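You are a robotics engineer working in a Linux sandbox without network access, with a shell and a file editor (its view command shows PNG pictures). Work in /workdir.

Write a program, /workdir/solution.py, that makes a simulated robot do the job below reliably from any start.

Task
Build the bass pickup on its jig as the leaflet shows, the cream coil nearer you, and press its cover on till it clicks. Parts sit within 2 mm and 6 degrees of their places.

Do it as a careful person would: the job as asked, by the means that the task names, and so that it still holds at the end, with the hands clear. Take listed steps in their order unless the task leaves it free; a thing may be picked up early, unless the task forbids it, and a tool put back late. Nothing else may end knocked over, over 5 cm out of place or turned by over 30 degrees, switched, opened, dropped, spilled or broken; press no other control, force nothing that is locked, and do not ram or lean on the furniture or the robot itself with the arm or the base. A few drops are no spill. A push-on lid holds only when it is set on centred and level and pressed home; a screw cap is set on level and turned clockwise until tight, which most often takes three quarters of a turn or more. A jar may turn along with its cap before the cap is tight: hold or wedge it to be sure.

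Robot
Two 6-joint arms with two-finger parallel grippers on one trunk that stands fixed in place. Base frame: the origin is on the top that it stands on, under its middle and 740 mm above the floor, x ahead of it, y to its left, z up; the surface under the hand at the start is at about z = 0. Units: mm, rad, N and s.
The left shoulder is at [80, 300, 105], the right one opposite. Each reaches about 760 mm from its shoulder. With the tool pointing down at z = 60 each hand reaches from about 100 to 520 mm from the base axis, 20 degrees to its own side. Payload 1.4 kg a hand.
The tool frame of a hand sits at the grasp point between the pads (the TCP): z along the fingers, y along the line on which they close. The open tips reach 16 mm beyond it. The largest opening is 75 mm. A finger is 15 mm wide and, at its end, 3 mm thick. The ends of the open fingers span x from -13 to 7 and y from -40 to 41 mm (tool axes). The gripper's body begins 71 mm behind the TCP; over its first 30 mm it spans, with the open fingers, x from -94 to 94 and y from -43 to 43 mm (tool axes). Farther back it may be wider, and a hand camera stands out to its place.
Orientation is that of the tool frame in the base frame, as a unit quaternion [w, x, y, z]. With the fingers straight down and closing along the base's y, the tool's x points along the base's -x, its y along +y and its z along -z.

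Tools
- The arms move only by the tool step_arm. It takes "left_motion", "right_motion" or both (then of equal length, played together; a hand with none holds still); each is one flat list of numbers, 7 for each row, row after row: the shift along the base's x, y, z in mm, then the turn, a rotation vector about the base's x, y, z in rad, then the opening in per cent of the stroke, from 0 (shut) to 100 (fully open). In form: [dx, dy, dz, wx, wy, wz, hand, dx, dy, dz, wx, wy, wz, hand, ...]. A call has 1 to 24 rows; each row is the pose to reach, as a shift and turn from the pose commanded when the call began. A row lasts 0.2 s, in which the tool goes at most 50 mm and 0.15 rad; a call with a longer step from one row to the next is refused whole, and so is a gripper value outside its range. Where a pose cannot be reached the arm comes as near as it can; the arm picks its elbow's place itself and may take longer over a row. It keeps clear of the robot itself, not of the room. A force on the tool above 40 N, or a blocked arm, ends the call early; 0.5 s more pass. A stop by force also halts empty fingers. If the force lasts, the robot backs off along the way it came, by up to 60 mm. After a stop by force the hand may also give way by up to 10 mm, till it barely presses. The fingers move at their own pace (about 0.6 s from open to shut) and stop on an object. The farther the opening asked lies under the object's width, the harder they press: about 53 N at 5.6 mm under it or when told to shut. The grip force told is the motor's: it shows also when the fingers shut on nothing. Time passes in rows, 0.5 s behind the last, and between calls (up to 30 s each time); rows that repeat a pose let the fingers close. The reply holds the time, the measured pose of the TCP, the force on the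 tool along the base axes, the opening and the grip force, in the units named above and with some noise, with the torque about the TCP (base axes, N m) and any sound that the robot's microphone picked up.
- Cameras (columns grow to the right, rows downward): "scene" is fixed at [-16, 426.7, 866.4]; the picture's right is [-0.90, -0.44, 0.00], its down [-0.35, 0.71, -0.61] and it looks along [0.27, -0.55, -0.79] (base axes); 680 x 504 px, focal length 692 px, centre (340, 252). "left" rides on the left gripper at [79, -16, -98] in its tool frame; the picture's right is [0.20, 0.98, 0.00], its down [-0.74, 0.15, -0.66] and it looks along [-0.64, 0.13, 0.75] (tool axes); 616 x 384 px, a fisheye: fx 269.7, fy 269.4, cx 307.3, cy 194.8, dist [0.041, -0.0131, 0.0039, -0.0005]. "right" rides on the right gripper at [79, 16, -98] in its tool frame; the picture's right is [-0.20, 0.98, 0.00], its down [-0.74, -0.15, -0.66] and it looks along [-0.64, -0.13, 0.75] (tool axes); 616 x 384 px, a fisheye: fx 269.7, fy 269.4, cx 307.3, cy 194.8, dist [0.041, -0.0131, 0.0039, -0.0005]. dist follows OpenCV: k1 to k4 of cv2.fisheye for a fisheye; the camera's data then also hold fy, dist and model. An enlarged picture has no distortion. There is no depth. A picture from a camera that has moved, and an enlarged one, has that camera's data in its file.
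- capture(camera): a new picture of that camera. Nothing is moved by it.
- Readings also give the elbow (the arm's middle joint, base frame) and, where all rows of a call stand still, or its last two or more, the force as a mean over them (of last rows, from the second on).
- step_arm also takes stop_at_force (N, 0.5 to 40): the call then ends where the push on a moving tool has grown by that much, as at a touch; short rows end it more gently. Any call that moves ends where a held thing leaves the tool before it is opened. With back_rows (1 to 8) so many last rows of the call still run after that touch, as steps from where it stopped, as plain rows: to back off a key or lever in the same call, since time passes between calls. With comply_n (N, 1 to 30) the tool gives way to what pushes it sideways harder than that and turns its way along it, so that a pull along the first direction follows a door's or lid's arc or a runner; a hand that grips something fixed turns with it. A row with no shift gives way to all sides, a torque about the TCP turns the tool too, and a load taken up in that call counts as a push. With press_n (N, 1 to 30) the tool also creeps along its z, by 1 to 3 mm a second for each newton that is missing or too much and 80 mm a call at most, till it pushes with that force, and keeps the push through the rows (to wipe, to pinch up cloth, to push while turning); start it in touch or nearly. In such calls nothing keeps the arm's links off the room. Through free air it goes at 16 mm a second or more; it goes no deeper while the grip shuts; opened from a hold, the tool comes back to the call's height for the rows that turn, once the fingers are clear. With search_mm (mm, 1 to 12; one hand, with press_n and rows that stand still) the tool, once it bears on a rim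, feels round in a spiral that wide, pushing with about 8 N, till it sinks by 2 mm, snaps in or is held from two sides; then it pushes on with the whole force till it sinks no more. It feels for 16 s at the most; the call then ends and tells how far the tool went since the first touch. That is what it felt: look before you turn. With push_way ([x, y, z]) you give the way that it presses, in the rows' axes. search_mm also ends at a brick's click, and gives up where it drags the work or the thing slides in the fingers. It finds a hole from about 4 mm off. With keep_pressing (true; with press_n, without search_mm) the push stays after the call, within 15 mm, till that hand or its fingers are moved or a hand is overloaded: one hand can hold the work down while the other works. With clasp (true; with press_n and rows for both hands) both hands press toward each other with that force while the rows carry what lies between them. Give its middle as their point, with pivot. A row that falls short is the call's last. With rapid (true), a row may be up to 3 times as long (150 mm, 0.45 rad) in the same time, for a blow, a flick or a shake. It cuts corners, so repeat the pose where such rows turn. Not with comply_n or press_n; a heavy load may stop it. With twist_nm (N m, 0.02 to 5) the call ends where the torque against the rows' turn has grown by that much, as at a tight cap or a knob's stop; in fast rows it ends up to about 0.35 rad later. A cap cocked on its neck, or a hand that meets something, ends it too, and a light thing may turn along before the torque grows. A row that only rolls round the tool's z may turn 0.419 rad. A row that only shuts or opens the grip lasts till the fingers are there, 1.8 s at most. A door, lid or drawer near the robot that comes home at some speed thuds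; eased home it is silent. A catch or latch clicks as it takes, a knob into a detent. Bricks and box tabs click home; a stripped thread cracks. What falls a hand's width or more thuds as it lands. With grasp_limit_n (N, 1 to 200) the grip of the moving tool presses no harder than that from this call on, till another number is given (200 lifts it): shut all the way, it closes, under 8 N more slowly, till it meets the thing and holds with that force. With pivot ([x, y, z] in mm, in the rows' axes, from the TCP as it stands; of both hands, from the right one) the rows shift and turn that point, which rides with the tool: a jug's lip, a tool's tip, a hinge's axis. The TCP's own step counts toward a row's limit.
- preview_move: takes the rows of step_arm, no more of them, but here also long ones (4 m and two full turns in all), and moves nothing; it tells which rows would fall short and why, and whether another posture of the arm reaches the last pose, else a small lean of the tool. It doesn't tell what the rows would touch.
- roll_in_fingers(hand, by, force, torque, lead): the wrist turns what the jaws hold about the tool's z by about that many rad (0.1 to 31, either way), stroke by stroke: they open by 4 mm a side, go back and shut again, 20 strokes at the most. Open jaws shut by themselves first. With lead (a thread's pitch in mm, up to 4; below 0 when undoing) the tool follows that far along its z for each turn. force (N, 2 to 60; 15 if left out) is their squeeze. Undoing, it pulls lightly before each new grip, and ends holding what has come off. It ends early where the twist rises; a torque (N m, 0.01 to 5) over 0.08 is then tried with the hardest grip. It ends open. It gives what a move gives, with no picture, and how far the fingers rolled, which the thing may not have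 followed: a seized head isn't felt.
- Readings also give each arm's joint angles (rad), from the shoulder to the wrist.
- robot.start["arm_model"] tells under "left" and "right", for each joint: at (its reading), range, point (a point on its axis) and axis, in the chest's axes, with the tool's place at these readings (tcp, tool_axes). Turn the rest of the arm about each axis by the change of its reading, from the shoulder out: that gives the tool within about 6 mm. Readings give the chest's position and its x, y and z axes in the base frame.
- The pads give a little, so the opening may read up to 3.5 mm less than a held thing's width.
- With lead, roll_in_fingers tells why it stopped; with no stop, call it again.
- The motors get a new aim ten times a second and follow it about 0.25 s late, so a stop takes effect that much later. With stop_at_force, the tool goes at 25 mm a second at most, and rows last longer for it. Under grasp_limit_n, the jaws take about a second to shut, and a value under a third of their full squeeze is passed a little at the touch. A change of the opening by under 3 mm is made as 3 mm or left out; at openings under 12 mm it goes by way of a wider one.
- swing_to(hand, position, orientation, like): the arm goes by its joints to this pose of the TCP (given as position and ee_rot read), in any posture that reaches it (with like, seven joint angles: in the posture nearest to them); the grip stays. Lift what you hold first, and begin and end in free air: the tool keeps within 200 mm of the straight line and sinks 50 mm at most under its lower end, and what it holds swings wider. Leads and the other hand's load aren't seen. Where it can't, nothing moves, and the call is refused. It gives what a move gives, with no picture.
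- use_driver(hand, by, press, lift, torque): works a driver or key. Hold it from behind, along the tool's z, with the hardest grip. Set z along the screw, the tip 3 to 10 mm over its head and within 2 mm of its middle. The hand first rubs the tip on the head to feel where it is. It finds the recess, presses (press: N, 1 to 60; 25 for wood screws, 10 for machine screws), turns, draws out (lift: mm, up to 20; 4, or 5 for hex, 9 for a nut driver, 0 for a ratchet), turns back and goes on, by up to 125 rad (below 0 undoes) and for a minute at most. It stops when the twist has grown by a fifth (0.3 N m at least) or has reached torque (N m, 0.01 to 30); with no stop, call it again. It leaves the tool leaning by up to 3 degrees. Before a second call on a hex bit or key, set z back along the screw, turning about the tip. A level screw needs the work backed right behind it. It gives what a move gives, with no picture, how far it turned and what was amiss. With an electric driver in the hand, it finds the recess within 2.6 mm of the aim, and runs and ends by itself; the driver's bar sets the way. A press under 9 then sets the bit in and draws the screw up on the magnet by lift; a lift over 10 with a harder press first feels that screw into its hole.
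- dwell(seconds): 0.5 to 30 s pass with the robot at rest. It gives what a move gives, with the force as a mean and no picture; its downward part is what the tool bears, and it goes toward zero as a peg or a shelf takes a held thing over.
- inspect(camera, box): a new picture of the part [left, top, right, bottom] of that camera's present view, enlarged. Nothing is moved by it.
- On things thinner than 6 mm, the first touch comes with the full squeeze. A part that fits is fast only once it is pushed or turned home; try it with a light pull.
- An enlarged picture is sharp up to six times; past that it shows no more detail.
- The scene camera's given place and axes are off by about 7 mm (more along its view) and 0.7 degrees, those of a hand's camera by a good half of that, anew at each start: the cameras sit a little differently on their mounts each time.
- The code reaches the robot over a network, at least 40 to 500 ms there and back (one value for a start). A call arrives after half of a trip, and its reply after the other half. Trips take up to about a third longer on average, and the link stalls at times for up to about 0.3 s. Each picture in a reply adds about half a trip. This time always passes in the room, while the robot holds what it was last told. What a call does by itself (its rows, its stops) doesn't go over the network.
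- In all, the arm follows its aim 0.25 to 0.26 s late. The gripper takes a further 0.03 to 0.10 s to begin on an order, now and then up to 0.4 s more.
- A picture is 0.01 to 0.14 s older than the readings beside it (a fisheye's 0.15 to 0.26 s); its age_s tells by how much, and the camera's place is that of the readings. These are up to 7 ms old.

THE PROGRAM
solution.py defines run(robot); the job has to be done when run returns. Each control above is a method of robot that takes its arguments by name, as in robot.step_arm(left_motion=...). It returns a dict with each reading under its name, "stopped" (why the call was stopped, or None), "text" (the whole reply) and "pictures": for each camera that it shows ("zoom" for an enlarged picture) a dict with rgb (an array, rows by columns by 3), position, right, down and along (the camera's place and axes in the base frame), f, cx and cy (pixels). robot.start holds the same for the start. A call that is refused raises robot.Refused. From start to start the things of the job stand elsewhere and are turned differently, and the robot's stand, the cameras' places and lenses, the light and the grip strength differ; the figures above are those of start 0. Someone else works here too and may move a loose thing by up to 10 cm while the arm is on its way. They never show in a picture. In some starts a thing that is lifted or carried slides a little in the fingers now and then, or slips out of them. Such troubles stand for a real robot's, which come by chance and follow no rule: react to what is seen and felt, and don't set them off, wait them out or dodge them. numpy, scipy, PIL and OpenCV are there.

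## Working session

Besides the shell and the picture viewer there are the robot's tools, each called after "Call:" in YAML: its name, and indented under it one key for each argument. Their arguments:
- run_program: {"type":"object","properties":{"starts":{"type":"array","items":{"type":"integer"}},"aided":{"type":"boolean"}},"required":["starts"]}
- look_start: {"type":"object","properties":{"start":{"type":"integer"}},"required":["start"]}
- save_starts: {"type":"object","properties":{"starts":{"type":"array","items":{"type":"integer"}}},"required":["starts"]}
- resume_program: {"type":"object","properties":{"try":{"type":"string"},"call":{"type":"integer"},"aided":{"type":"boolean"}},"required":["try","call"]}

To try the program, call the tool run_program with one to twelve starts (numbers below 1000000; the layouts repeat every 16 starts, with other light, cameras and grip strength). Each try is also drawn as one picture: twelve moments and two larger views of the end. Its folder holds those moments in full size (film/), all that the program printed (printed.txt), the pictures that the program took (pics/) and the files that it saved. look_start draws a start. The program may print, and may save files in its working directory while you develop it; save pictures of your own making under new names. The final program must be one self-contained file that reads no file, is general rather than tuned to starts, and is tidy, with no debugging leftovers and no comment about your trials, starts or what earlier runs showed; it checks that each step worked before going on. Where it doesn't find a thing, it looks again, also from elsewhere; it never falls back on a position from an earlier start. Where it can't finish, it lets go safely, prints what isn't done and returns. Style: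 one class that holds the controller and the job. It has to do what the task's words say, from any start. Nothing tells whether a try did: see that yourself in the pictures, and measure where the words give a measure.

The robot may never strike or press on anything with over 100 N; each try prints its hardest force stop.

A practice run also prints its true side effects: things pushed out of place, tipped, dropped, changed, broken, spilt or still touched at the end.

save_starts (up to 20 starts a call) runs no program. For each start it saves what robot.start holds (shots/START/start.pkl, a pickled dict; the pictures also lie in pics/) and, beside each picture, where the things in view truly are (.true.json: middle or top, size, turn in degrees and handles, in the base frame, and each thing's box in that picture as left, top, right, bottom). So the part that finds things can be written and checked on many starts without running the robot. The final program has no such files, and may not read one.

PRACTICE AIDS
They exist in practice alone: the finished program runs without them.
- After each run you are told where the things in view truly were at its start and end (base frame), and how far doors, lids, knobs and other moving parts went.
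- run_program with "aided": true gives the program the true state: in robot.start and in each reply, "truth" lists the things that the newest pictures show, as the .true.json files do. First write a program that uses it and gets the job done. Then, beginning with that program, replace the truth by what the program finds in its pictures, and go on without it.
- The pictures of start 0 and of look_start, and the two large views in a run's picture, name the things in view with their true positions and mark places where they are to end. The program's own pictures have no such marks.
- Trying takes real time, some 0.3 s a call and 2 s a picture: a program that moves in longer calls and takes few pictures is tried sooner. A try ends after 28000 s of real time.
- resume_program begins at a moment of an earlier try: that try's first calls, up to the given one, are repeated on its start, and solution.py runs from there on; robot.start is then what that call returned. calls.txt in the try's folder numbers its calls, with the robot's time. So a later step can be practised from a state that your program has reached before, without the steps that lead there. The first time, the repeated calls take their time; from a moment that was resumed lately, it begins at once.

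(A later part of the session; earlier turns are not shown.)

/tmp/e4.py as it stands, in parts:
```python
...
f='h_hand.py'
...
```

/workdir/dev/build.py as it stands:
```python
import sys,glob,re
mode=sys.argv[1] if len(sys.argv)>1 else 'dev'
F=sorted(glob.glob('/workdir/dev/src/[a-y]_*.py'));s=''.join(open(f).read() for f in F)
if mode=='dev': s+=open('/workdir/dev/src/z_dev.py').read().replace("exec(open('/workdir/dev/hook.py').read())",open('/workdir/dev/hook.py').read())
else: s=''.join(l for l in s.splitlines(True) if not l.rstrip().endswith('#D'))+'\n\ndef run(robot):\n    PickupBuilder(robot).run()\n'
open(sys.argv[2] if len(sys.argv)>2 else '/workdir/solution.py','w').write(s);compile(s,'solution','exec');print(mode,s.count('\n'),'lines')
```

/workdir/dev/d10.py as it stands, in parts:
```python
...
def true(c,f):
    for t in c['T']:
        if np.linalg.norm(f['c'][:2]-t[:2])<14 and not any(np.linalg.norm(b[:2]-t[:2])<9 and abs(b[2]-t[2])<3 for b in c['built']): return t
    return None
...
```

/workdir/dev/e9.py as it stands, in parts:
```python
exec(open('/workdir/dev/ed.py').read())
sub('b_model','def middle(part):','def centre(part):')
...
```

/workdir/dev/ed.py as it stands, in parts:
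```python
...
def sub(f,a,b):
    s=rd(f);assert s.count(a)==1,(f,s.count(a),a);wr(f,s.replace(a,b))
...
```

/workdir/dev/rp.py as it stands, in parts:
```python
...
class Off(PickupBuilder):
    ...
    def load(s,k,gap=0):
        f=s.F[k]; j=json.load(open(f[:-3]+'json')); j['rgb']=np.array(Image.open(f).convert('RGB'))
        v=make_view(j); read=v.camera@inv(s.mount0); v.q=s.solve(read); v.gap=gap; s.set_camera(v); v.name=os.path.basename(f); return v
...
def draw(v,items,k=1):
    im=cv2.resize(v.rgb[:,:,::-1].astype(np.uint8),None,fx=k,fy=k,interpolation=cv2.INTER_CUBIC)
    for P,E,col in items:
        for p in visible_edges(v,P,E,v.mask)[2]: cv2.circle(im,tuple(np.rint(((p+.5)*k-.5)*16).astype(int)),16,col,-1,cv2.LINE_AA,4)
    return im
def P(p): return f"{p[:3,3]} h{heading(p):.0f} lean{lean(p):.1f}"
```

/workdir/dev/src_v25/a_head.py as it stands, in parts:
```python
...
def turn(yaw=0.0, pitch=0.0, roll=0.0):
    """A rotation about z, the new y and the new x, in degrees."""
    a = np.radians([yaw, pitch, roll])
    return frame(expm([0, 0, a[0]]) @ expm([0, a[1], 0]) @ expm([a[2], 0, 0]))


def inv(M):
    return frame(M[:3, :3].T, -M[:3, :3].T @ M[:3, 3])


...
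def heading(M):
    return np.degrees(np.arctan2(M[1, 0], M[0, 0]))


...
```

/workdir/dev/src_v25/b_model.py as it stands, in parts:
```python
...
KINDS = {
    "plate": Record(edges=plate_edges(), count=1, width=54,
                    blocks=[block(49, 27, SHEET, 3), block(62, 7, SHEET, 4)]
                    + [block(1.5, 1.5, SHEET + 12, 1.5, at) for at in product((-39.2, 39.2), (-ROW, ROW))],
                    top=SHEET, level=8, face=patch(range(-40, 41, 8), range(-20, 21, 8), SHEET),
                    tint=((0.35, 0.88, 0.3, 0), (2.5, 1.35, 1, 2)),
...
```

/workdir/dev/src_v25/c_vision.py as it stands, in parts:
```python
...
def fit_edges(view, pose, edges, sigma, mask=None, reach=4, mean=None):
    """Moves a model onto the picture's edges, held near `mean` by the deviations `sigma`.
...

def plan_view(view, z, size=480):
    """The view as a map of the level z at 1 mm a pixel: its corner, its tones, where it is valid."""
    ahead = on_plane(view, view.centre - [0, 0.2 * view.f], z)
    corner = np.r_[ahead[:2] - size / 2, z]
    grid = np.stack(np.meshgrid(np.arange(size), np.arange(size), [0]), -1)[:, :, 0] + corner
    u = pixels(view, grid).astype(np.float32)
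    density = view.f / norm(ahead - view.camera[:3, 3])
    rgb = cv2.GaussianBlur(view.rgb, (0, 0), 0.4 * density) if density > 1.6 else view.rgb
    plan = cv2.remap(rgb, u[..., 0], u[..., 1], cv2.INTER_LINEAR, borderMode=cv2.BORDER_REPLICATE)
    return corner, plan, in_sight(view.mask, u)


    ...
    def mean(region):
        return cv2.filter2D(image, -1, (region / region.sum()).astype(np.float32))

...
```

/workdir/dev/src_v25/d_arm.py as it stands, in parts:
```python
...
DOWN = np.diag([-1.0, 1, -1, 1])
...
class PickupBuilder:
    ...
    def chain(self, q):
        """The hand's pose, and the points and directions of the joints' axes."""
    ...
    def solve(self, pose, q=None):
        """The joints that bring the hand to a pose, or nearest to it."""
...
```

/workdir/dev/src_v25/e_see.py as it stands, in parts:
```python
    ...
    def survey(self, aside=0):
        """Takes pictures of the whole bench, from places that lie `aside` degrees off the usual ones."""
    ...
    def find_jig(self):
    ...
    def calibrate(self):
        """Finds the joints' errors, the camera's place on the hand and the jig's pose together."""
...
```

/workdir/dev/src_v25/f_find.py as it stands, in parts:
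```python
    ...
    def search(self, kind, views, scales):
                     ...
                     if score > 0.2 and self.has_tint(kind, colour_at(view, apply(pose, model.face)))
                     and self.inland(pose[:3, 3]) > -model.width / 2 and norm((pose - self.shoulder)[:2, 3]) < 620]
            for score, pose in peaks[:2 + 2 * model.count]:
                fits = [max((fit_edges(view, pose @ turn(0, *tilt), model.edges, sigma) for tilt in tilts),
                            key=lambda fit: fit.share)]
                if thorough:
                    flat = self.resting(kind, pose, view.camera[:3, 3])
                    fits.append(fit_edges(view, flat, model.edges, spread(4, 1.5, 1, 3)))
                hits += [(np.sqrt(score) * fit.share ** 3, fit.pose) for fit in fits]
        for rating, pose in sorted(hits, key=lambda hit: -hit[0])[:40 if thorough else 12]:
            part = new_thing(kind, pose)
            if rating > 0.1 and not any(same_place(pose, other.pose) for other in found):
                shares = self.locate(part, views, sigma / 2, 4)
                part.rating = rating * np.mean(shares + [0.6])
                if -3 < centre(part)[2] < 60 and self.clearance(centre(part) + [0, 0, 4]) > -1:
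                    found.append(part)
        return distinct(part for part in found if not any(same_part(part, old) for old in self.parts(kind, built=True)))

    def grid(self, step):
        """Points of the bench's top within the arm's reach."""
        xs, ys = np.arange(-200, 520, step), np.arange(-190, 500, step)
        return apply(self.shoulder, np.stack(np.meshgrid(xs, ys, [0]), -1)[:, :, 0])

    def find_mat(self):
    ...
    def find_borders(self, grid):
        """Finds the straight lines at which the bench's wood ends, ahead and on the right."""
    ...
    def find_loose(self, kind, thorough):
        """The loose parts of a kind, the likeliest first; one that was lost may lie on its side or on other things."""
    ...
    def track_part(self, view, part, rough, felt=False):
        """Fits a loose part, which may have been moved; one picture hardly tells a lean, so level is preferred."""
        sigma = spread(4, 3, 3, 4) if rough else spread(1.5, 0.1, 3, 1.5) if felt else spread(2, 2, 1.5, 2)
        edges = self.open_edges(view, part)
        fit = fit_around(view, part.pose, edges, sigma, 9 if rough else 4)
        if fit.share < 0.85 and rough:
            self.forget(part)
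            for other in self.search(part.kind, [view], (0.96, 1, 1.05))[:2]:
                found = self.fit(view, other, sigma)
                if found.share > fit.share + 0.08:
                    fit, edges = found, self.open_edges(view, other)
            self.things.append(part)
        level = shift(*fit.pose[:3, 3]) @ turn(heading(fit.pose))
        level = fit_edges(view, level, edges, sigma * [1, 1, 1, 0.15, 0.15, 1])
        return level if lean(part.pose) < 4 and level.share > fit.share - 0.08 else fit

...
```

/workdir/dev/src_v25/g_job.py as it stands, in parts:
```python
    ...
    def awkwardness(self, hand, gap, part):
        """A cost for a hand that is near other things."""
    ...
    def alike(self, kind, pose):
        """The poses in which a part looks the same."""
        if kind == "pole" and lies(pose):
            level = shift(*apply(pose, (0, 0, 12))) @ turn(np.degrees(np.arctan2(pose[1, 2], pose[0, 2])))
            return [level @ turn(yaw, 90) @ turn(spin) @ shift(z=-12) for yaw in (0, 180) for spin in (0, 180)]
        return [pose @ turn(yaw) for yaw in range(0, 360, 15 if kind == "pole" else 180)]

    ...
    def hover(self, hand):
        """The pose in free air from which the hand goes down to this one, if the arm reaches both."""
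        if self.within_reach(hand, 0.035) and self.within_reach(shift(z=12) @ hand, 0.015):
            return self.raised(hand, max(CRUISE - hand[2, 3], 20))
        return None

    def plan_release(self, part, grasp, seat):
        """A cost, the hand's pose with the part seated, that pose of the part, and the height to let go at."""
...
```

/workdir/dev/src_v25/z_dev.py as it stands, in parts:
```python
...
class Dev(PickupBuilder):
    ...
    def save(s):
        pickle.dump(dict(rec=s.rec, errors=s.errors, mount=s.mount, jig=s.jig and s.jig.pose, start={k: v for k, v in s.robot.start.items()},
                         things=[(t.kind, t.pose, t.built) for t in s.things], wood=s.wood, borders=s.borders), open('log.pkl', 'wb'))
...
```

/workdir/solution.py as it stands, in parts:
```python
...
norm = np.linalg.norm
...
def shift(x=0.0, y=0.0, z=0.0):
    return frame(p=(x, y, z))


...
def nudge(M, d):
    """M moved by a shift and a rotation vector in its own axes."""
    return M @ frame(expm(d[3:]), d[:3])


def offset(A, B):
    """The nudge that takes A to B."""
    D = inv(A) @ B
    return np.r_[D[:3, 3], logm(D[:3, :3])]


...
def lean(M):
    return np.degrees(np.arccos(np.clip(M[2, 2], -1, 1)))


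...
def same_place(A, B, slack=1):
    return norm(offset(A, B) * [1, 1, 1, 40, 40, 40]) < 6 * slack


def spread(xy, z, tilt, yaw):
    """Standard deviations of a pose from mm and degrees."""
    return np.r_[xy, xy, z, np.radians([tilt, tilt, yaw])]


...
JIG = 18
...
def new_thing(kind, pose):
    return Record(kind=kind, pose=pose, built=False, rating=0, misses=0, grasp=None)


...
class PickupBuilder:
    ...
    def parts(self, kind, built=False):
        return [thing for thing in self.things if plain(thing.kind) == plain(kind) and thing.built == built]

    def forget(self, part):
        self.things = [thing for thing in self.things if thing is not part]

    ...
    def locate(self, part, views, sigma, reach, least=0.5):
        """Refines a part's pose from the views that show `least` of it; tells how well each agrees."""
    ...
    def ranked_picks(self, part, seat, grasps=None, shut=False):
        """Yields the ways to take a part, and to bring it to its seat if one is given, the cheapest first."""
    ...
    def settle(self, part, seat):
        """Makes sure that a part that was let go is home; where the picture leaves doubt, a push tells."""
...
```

View /workdir/v/s.png

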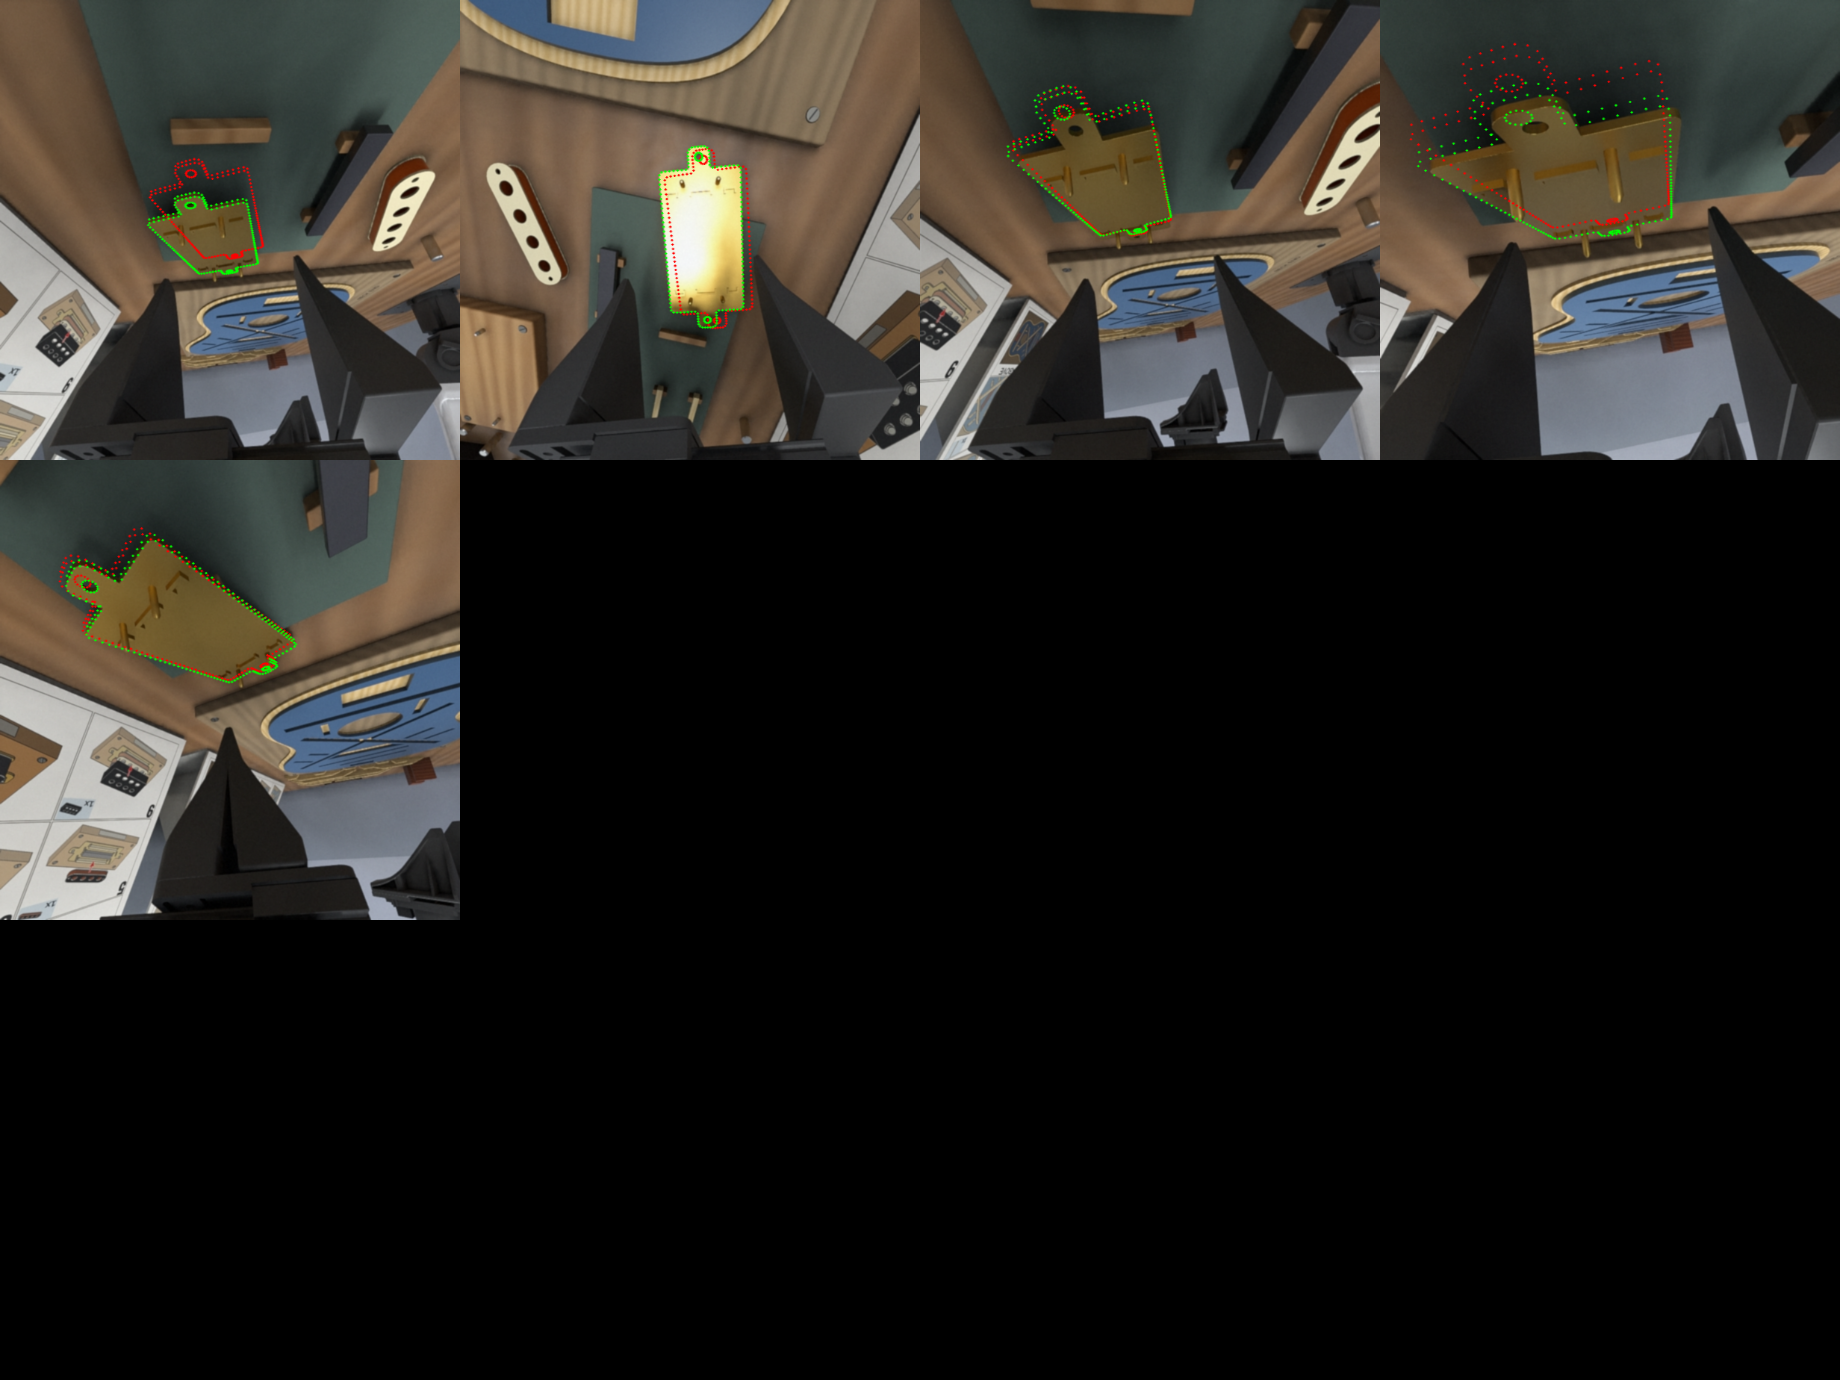

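Call:
save_starts:
  starts: [196,208,209,210,211,213,215,217,219,223]

```text
shots/196: start.pkl, pics/000_scene.true.json, pics/000_right.true.json, pics/000_left.true.json
shots/208: start.pkl, pics/000_scene.true.json, pics/000_right.true.json, pics/000_left.true.json
shots/209: start.pkl, pics/000_scene.true.json, pics/000_right.true.json, pics/000_left.true.json
shots/210: start.pkl, pics/000_scene.true.json, pics/000_right.true.json, pics/000_left.true.json
shots/211: start.pkl, pics/000_scene.true.json, pics/000_right.true.json, pics/000_left.true.json
shots/213: start.pkl, pics/000_scene.true.json, pics/000_right.true.json, pics/000_left.true.json
shots/215: start.pkl, pics/000_scene.true.json, pics/000_right.true.json, pics/000_left.true.json
shots/217: start.pkl, pics/000_scene.true.json, pics/000_right.true.json, pics/000_left.true.json
shots/219: start.pkl, pics/000_scene.true.json, pics/000_right.true.json, pics/000_left.true.json
shots/223: start.pkl, pics/000_scene.true.json, pics/000_right.true.json, pics/000_left.true.json
```

```bash
cd /workdir && nproc && python3 - <<'E'
exec(open('/workdir/dev/ed.py').read())
import inspect
print(open('/workdir/dev/ed.py').read()[:600])
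p='/workdir/dev/src/f_find.py'
s=open(p).read()
a='''                hits += [(np.sqrt(score) * fit.share ** 3, fit.pose) for fit in fits]
        for rating, pose in sorted(hits, key=lambda hit: -hit[0])[:40 if thorough else 12]:
            part = new_thing(kind, pose)
            if rating > 0.1 and not any(same_place(pose, other.pose) for other in found):
                shares = self.locate(part, views, sigma / 2, 4)
'''
b='''                hits += [(np.sqrt(score) * fit.share ** 3, score, fit.pose) for fit in fits]
        for rating, score, pose in sorted(hits, key=lambda hit: -hit[0])[:40 if thorough else 12]:
            part = new_thing(kind, pose)
            if rating > 0.1 and not any(same_place(pose, other.pose) for other in found):
                for _ in range(4 if kind == "plate" else 1):  # the plate may lean far from its first fit
                    shares = self.locate(part, views, sigma / 2, 4)
                if kind == "plate":
                    rating = max(rating, np.sqrt(score) * max(shares + [0]) ** 3)
'''
assert a in s; s=s.replace(a,b)
a='''        if fit.share < 0.85 and rough:
            self.forget(part)
'''
b='''        if fit.share < 0.85 and part.kind.startswith("plate"):
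            other = fit_widely(view, part.pose, edges, sigma, 12 if rough else 4)
            fit = other if other.share > fit.share + 0.05 else fit
        if fit.share < 0.85 and rough:
            self.forget(part)
'''
assert a in s; s=s.replace(a,b)
open(p,'w').write(s)
p='/workdir/dev/src/c_vision.py'
s=open(p).read()
a='def plan_view('
b='''def fit_widely(view, pose, edges, sigma, leeway):
    """Fits a model from many starts up to `leeway` mm off, and lets the best of them settle."""
    moves = product((0, -leeway, leeway), (0, -leeway / 2, leeway / 2), np.linspace(-leeway, leeway, 5))
    fits = [fit_edges(view, pose @ shift(*move), edges, sigma, reach=9) for move in moves]
    for count in (8, 3):
        best = sorted(fits, key=lambda fit: -fit.share)[:count]
        fits = best + [fit_edges(view, fit.pose, edges, sigma, reach=6) for fit in best]
    return max(fits, key=lambda fit: fit.share - 0.003 * norm(offset(pose, fit.pose)[:3]))


def plan_view('''
assert s.count(a)==1; s=s.replace(a,b); open(p,'w').write(s)
E
python3 dev/build.py final /tmp/new.py
cat > dev/rp3.py <<'E'
exec(open('/workdir/dev/rp.py').read())
s=Off('048',212)
s.errors,s.mount,s.jig,s.things,s.wood,s.borders,s.views=pickle.load(open('/tmp/212.pkl','rb'))
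s.jig=s.parts('jig',True)[0]
pl=s.parts('plate')[0]; p0=pl.pose.copy(); s.forget(pl); s.things=[t for t in s.things if t.kind in('bench','mat','jig','trunk','shoulder')]
t=time.time(); F=s.find_loose('plate',False); print([(P(f.pose),round(f.rating,2)) for f in F],time.time()-t)
pl=F[0]; s.things.append(pl); p0=pl.pose.copy()
for pk,_ in zip(s.ranked_picks(pl,s.jig.pose@shift(z=JIG)),range(5)): print('pick',round(pk.cost,1),P(pk.hand),pk.gap)
rng=np.random.default_rng(0)
for k in (39,112,271,272,388):
    v=s.load(k,70 if k!=388 else 0); o=[]; t=time.time()
    for i in range(5):
        pl.pose=nudge(p0,rng.normal(size=6)*spread(2.5,2.5,2.5,2)*(i>0)); fit=s.track_part(v,pl,True); o.append(f"{fit.share:.2f} {fit.pose[:3,3].round()} {lean(fit.pose):.0f}")
    print(k,o,round(time.time()-t,1))
E
(SRC=/tmp/new.py python3 dev/rp3.py > /tmp/a.txt 2>&1 &  SRC=/workdir/solution.py python3 dev/rp3.py > /tmp/b.txt 2>&1; wait); echo NEW; cat /tmp/a.txt; echo OLD; cat /tmp/b.txt
```

```text
2
import re
def rd(f): return open('/workdir/dev/src/'+f.replace('.py','')+'.py').read()
def wr(f,s): open('/workdir/dev/src/'+f.replace('.py','')+'.py','w').write(s)
def sub(f,a,b):
    s=rd(f);assert s.count(a)==1,(f,s.count(a),a);wr(f,s.replace(a,b))
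def meth(f,name,new):
    """replace the method/function `name` by the text `new`"""
    s=rd(f);m=re.search(r'^( *)def %s\(.*?(?=^\1def |^\1# ---|^\1@|^ {0,3}\S|\Z)'%name if 0 else r'^( *)def %s\('%name,s,flags=re.M);assert m,name
    ind=m.group(1);e=re.compile(r'^(?= {0,%d}\S)'%len(ind),flags=re.M).search(s,s.index('\n',m.start())+1)
    end=e
final 1987 lines
NEW
[('[437.63  80.71  11.8 ] h105 lean10.0', np.float64(0.47)), ('[ 230.37 -110.17   17.42] h91 lean9.0', np.float64(0.12)), ('[ 406.46 -226.54   11.83] h92 lean15.6', np.float64(0.09))] 9.727487564086914
pick 14.0 [437.63  81.26  14.92] h-77 lean144.6 70
pick 15.0 [437.63  81.26  14.92] h-77 lean144.6 62
pick 15.2 [440.    72.71  16.43] h-77 lean144.6 70
pick 15.4 [442.36  64.08  17.51] h-77 lean150.6 70
pick 15.7 [435.27  89.81  13.4 ] h-77 lean144.6 70
39 ['0.97 [444.  87.  22.] 9', '0.98 [444.  87.  22.] 9', '0.98 [444.  87.  22.] 9', '0.98 [444.  87.  22.] 9', '0.98 [444.  87.  22.] 9'] 4.1
112 ['1.00 [435.  82.  10.] 11', '1.00 [435.  82.  10.] 11', '1.00 [435.  82.  10.] 11', '1.00 [435.  82.  10.] 11', '1.00 [435.  82.  10.] 11'] 0.2
271 ['0.98 [440.  82.  14.] 9', '0.98 [440.  82.  14.] 9', '0.98 [440.  82.  14.] 9', '0.60 [442.  75.  17.] 9', '0.98 [440.  82.  14.] 9'] 2.9
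272 ['0.66 [438.  87.  14.] 10', '0.85 [438.  84.  15.] 10', '0.54 [437.  92.  17.] 11', '0.64 [437.  88.  14.] 10', '0.59 [438.  86.  15.] 10'] 5.9
388 ['0.93 [438.  81.  13.] 9', '0.92 [438.  81.  13.] 9', '0.61 [442.  83.   7.] 12', '0.93 [438.  81.  13.] 9', '0.93 [438.  81.  13.] 9'] 4.4
OLD
[('[440.48  80.88   8.88] h108 lean7.9', np.float64(0.19)), ('[ 231.54 -109.96   16.45] h91 lean9.1', np.float64(0.12)), ('[ 404.79 -226.8    13.61] h92 lean14.4', np.float64(0.09))] 5.462427616119385
pick 7.5 [443.19  72.63  11.87] h106 lean159.4 70
pick 8.5 [443.19  72.63  11.87] h106 lean159.4 62
pick 10.4 [443.19  72.63  11.87] h106 lean159.4 59
pick 14.6 [448.6   55.53  13.52] h107 lean167.3 70
pick 15.7 [448.6   55.53  13.52] h107 lean167.3 62
39 ['0.98 [444.  87.  22.] 9', '0.64 [445.  86.  20.] 8', '0.47 [446.  79.  20.] 7', '0.48 [445.  84.  18.] 9', '0.74 [445.  85.  22.] 8'] 2.3
112 ['1.00 [435.  82.  10.] 11', '0.56 [439.  67.  14.] 11', '1.00 [435.  82.  10.] 11', '1.00 [435.  82.  10.] 10', '1.00 [435.  82.  10.] 10'] 0.6
271 ['0.40 [441.  78.  11.] 9', '0.68 [439.  84.  12.] 9', '0.51 [434.  82.  19.] 6', '0.43 [437.  81.   8.] 7', '0.40 [434.  80.  23.] 9'] 2.8
272 ['0.56 [440.  82.  15.] 9', '0.40 [439.  84.  13.] 9', '0.35 [442.  82.  11.] 5', '0.43 [441.  76.  16.] 8', '0.34 [441.  82.  14.] 11'] 3.0
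388 ['0.92 [438.  81.  13.] 9', '0.46 [443.  77.   9.] 5', '0.62 [441.  82.   8.] 11', '0.49 [441.  74.  12.] 9', '0.39 [437.  84.  12.] 6'] 2.9
```

```bash
cd /workdir && for s in 4 36 100 132 180 196; do for d in runs/*_start$s; do [ -f $d/notes.txt ] && echo "$d: $(grep -m3 ' plan \|felt\|SETBACK' $d/notes.txt | tr '\n' '|' | cut -c1-200) $(grep -m1 'found plate' $d/notes.txt|cut -c1-50)"; done; done 2>/dev/null | tail -12
cat > dev/rp4.py <<'E'
exec(open('/workdir/dev/rp.py').read())
s=Off('048',212)
s.errors,s.mount,s.jig,s.things,s.wood,s.borders,s.views=pickle.load(open('/tmp/212.pkl','rb'))
s.jig=s.parts('jig',True)[0]
pl=s.parts('plate')[0]
for i in range(3): s.locate(pl,s.views,spread(2,3,3,1.5),4)
p0=pl.pose.copy(); seat=s.jig.pose@shift(z=JIG)
for pk,_ in zip(s.ranked_picks(pl,seat),range(60)):
    if pk.gap==70: print('pick',round(pk.cost,1),P(pk.hand),round(s.awkwardness(pk.hand,70,pl),1),round(s.plan_release(pl,pk.grasp,seat)[0],1))
for tilt in (-10,-20,-28):
  for along in (0,-9,-18):
    g=inv(shift(along,0,-.8+5.6*abs(np.sin(np.radians(tilt))))@turn(0,-tilt)@DOWN)
    for pose in s.alike('plate',p0):
        h=pose@inv(g)
        if abs(heading(h)-106)<30:
            q=s.solve(h); M,piv,_=s.chain(q); slack = norm(np.diff(piv[1:4], axis=0), axis=1).sum() - norm(piv[3] - piv[1])
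            print(tilt,along,P(h),s.hover(h) is not None,round(slack,1),np.ptp(s.limits,axis=1)/2-np.abs(q-s.errors-s.limits.mean(1)),round(s.awkwardness(h,70,pl),1))
ims=[]
v=s.load(271,70); f=s.track_part(v,pl,True); pl.pose=f.pose; ims.append(draw(v,[(f.pose,KINDS['plate'].edges,(0,255,0))]))
v=s.load(272,70); f=s.track_part(v,pl,False); print(f.share,P(pl.pose),P(f.pose)); ims.append(draw(v,[(pl.pose,KINDS['plate'].edges,(0,0,255)),(f.pose,KINDS['plate'].edges,(0,255,0))]))
cv2.imwrite('/workdir/v/s.png',np.hstack([i[:560] for i in ims]))
E
SRC=/tmp/new.py python3 dev/rp4.py
```

```text
runs/019_start100: 42 SETBACK no grasp of the plate is within reach|42 SETBACK no grasp of the plate is within reach|42 SETBACK no grasp of the plate is within reach| 42 found plate [437.8   80.6   13.49   0.49] [445.
runs/030_start132: 44 plan 15.58 29.69 103.48 70 1.00 0|53 felt 0.24 [ 0.  -1.1  4.5]|59 SETBACK the fingers did not close on the plate | 44 found plate [437.26  81.17  12.86   0.53] [442.
runs/036_start180: 44 plan 15.59 29.75 103.27 70 1.00 0 0.00|52 felt 0.12 [-2.8 -2.  -0.2]|75 plan 0.27 0.23 89.22 28 0.00 0 0.00| 44 found plate [437.56  81.13  12.72   0.53] [441.
runs/047_start196: 44 plan 0.72 13.41 152.55 0 0 0 0.00|91 plan 16.36 35.33 104.34 70 1.00 0 0.00|93 SETBACK the plate is not where it was seen | 44 found plate 440,80,11:0.21
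pick 15.5 [442.36  64.08  17.51] h-77 lean150.6 0.0 7.0
pick 16.4 [435.27  89.81  13.4 ] h-77 lean144.6 0.6 9.6
pick 20.3 [432.91  98.36  11.89] h-77 lean144.6 0.8 9.5
pick 21.8 [444.72  55.53  19.02] h-77 lean150.6 0.0 7.0
pick 27.2 [437.63  81.26  14.92] h-77 lean144.6 0.2 22.1
pick 74.7 [444.72  55.6   19.45] h-77 lean144.6 0.0 58.4
pick 85.9 [440.    72.71  16.43] h-77 lean144.6 0.1 79.6
pick 90.6 [430.54 106.91  10.38] h-77 lean144.6 0.5 73.8
pick 121.3 [442.36  64.15  17.94] h-77 lean144.6 0.0 111.3
-10 0 [437.63  80.74  11.97] h105 lean177.3 False 0.2 [ 2.31  0.78  0.14 -0.15  1.5  -0.03] 0.2
-10 -9 [435.27  89.29  10.46] h105 lean177.3 False 0.3 [ 2.3   0.77  0.14 -0.15  1.5  -0.04] 0.5
-10 -18 [432.91  97.84   8.95] h105 lean177.3 False 0.3 [ 2.28  0.76  0.14 -0.15  1.5  -0.06] 1.2
-20 0 [437.63  80.9   12.9 ] h105 lean169.3 False 4.8 [2.37 0.93 0.47 0.09 1.34 0.02] 0.2
-20 -9 [435.27  89.45  11.39] h105 lean169.3 False 2.2 [2.35 0.88 0.39 0.05 1.34 0.  ] 0.5
-20 -18 [432.91  98.     9.88] h105 lean169.3 False 0.6 [ 2.33  0.74  0.1  -0.08  1.34 -0.01] 1.2
-28 0 [437.63  81.02  13.61] h104 lean161.5 False 19.7 [2.41 1.05 0.76 0.29 1.21 0.05] 0.2
-28 -9 [435.27  89.58  12.09] h104 lean161.5 False 17.6 [2.39 1.03 0.73 0.29 1.21 0.03] 0.5
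-28 -18 [432.91  98.13  10.58] h104 lean161.5 False 15.3 [2.38 1.01 0.69 0.28 1.21 0.01] 1.2
0.8748043818466353 [439.83  82.4   14.07] h106 lean9.5 [438.52  83.96  15.08] h106 lean9.5
```

View /workdir/v/s.png

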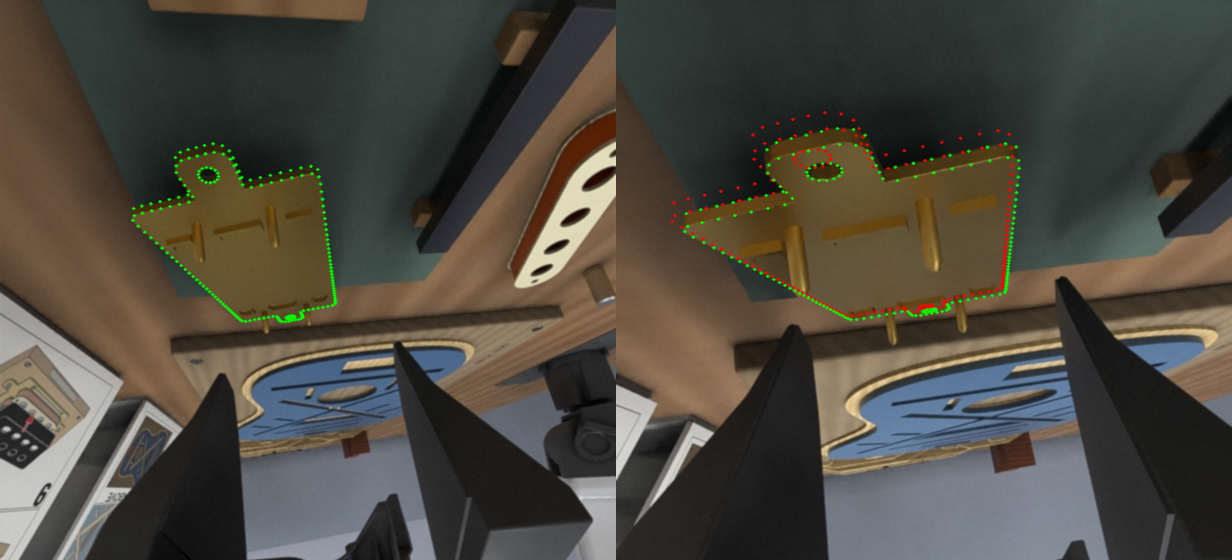

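```bash
cd /workdir && cat > dev/rp5.py <<'E'
exec(open('/workdir/dev/rp.py').read())
for a in sys.argv[1:]:
    run,st=a.split('_'); s=Off(run,int(st))
    s.survey(); s.find_jig()
    s.views_round=lambda *a:[]
    # round views up to the first finger picture
    k=12; rv=[]
    while abs(json.load(open(s.F[k][:-3]+'json'))['f']-325.7)<15: rv.append(s.load(k)); k+=1
    s.k=k; s.views_round=lambda *a:rv
    s.calibrate(); s.find_mat(); s.find_borders(s.grid(1))
    T=[t for t in json.load(open(f'/workdir/shots/{st}/pics/000_scene.true.json'))['things'] if t['name']=='base plate']
    print(st,T and (T[0]['centre'],T[0]['yaw'],T[0]['tilt']),[(P(f.pose),round(float(f.rating),2)) for f in s.find_loose('plate',False)[:2]],flush=True)
E
(SRC=/tmp/new.py python3 dev/rp5.py 046_196 048_213 048_215 048_209 > /tmp/a.txt 2>&1 & SRC=/tmp/new.py python3 dev/rp5.py 048_219 048_208 048_210 048_223 > /tmp/b.txt 2>&1; wait); cat /tmp/a.txt /tmp/b.txt
python3 - <<'E'
from PIL import Image
s=Image.new('RGB',(3*640,3*400))
for k,n in enumerate((208,209,210,211,213,215,217,219,223)):
    s.paste(Image.open(f'/workdir/runs/048_start{n}/film.png').convert('RGB').crop((640,600,1280,1000)),(k%3*640,k//3*400))
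s.save('/workdir/v/s.png')
E
```

```text
196 ([439.0, 87.0, 19.0], -74.0, 10) [('[436.89  79.71  12.91] h105 lean10.2', 0.53), ('[450.07  84.4    2.52] h116 lean2.7', 0.15)]
213 ([482.0, 85.0, 21.0], -111.0, 2) [('[477.2   84.22  13.94] h69 lean2.3', 0.5), ('[ 280.61 -109.53   14.99] h88 lean5.9', 0.09)]
215 ([440.0, -13.0, 22.0], -89.0, 0) [('[430.6  -15.23  15.94] h91 lean0.5', 0.46)]
209 ([165.0, -193.0, 7.0], 61.0, 0) [('[ 161.67 -194.12    1.22] h61 lean0.5', 0.74), ('[ 155.53 -205.58   -0.57] h59 lean2.6', 0.07)]
219 ([461.0, -58.0, 15.0], -88.0, 18) [('[454.36 -57.14   9.49] h91 lean17.5', 0.46), ('[ 230.81 -207.67   15.4 ] h92 lean7.2', 0.08)]
208 ([242.0, 90.0, 20.0], 85.0, 0) [('[251.78  88.79  13.9 ] h85 lean0.6', 0.69), ('[-171.59   25.2    15.12] h-0 lean0.6', 0.37)]
210 ([230.0, 98.0, 20.0], -152.0, 1) [('[228.39 100.92  15.4 ] h28 lean1.0', 0.64), ('[-176.68   10.4    14.94] h0 lean0.9', 0.39)]
223 ([185.0, 16.0, 7.0], -179.0, 0) [('[184.2   12.07   1.14] h0 lean0.8', 0.74), ('[ 224.56 -142.81   -1.6 ] h87 lean21.7', 0.14)]
```

View /workdir/v/s.png

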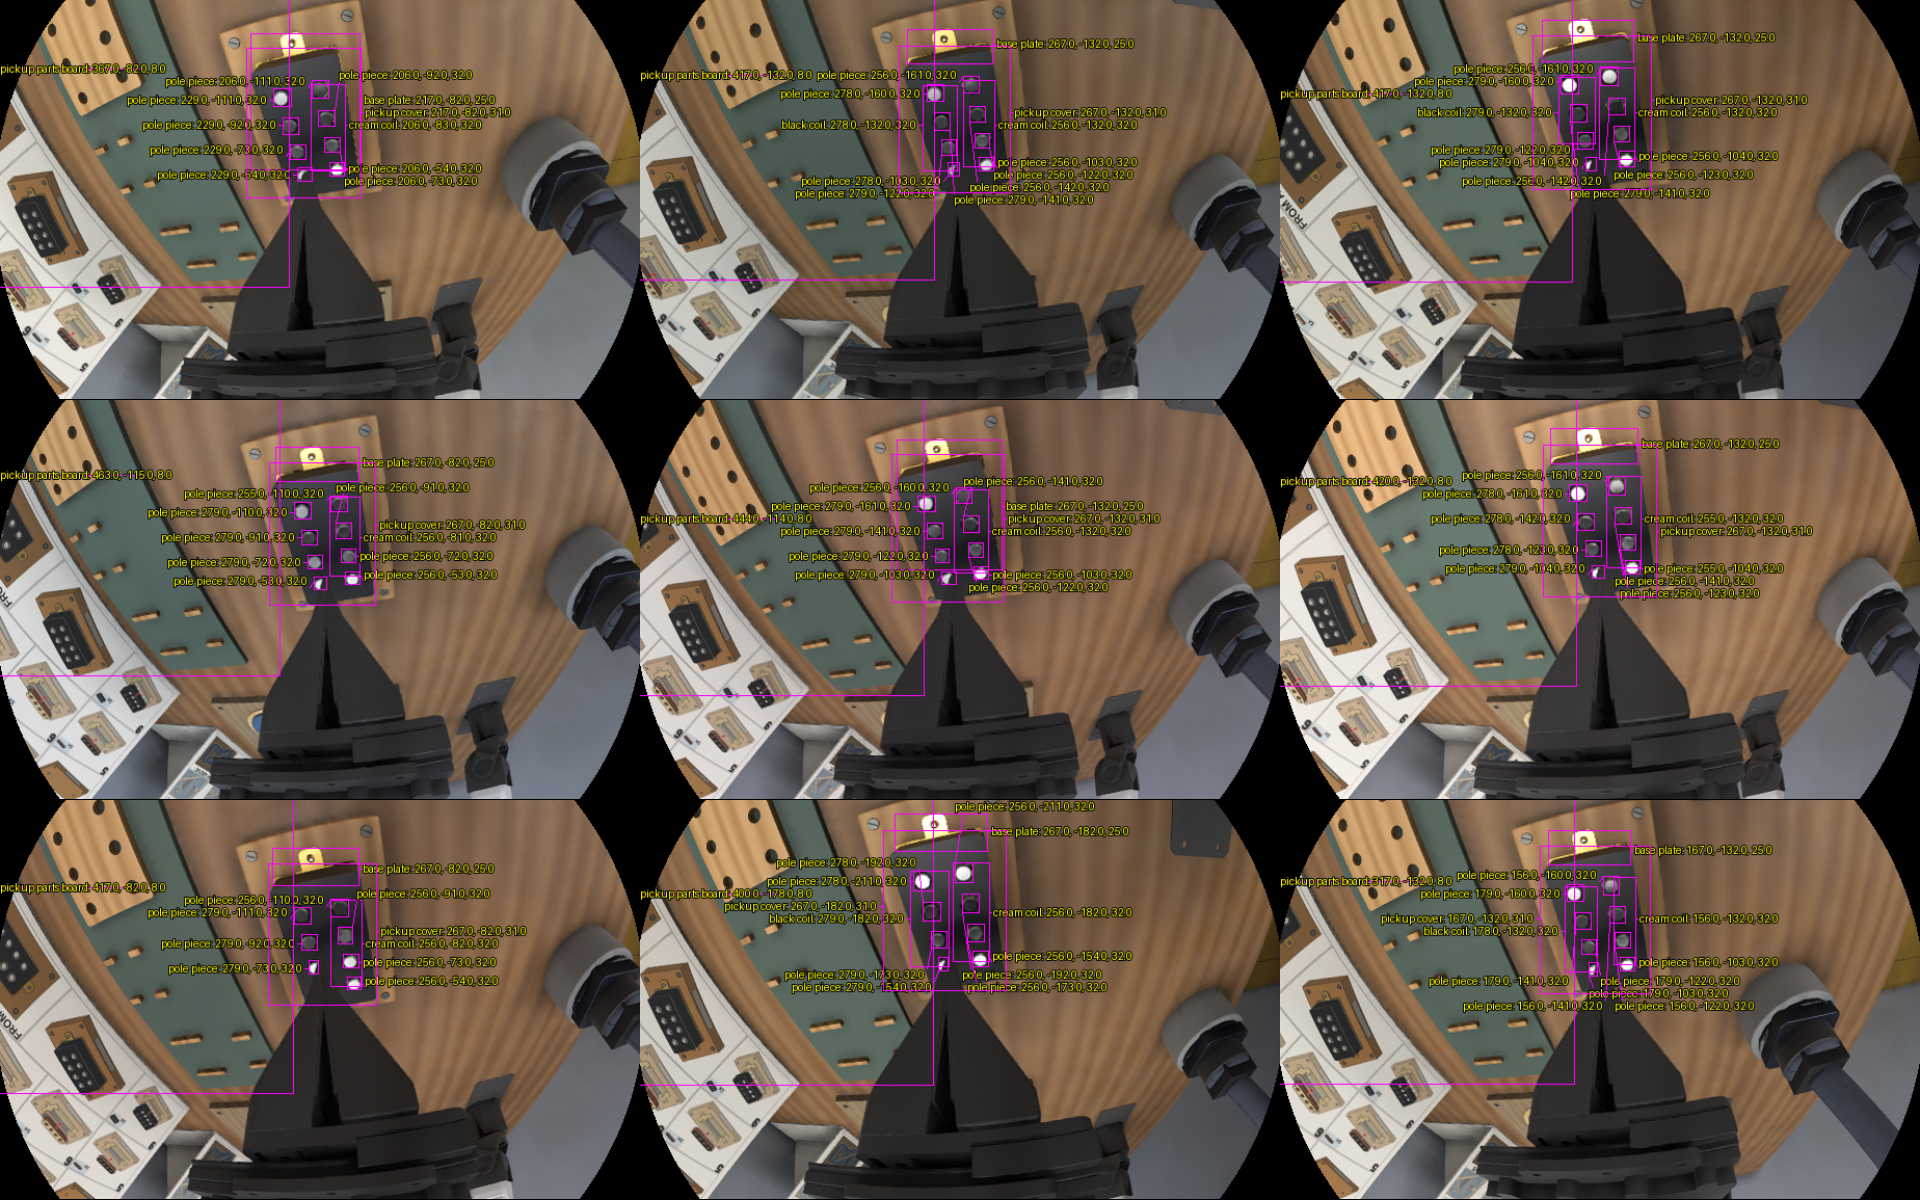

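```bash
cd /workdir && python3 - <<'E'
exec(open('/workdir/dev/ed.py').read())
sub('f_find','max(shares + [0]) ** 3)','sorted(shares + [0, 0])[-2] ** 3)')
E
python3 dev/build.py final /tmp/new.py; (SRC=/tmp/new.py python3 dev/rp5.py 048_208 048_212 048_215 > /tmp/a.txt 2>&1 & SRC=/tmp/new.py python3 dev/rp5.py 048_210 048_219 048_213 > /tmp/b.txt 2>&1; wait); cat /tmp/a.txt /tmp/b.txt
python3 - <<'E'
from PIL import Image, ImageDraw
import glob,os
F=sorted(glob.glob('/workdir/runs/048_start208/pics/*_zoom.png'),key=lambda f:int(os.path.basename(f).split('_')[0]))
sel=F[-24:]
W=320
s=Image.new('RGB',(W*6,W*4))
for k,f in enumerate(sel):
    i=Image.open(f).convert('RGB').resize((W,W)); ImageDraw.Draw(i).text((3,3),os.path.basename(f)[:-9],fill=(255,255,0)); s.paste(i,(k%6*W,k//6*W))
s.save('/workdir/v/s.png')
E
tail -230 runs/048_start208/calls.txt | awk '{printf "%s ", ($4=="inspect"?"I@"$2:".")}'
```

```text
final 1987 lines
208 ([242.0, 90.0, 20.0], 85.0, 0) [('[251.78  88.79  13.9 ] h85 lean0.6', 0.69), ('[-171.59   25.2    15.12] h-0 lean0.6', 0.11)]
212 ([439.0, 87.0, 19.0], -74.0, 10) [('[437.63  80.71  11.8 ] h105 lean10.0', 0.46), ('[ 230.37 -110.17   17.42] h91 lean9.0', 0.12)]
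215 ([440.0, -13.0, 22.0], -89.0, 0) [('[430.6  -15.23  15.94] h91 lean0.5', 0.46)]
210 ([230.0, 98.0, 20.0], -152.0, 1) [('[228.39 100.92  15.4 ] h28 lean1.0', 0.64), ('[235.41 109.1    8.63] h27 lean3.8', 0.27)]
219 ([461.0, -58.0, 15.0], -88.0, 18) [('[454.36 -57.14   9.49] h91 lean17.5', 0.46), ('[ 230.81 -207.67   15.4 ] h92 lean7.2', 0.08)]
213 ([482.0, 85.0, 21.0], -111.0, 2) [('[477.2   84.22  13.94] h69 lean2.3', 0.5), ('[ 280.61 -109.53   14.99] h88 lean5.9', 0.09)]
. . . . . . . . . . . I@1636.6 . I@1638.3 . . . . I@1645.5 . I@1648.7 . I@1653.4 . I@1656.9 . . . . I@1668.2 . I@1673.5 . . . . . . . . . . . . . . . . . . . . . . . . . . . . . . . . . . . . . . . . . . . . . . . . . . . . . . . . . . . . . . . . . . . . . . . . I@1836.4 . I@1838.2 . . . . I@1845.2 . I@1847.0 . I@1850.5 . I@1853.9 . . . . I@1865.1 . . I@1870.8 . . . . . . . . . . . . . . . . . . . . . . . . . . . . . . . . . . . . . . . . . . . . . . . . . . . . . . . . . . . . . . . . . . . I@2021.5 . I@2023.3 . . . . I@2030.3 . I@2032.3 . I@2035.7 . . . . I@2047.6 . I@2052.9 . . . . . . . . . . . . . . . . . . 
```

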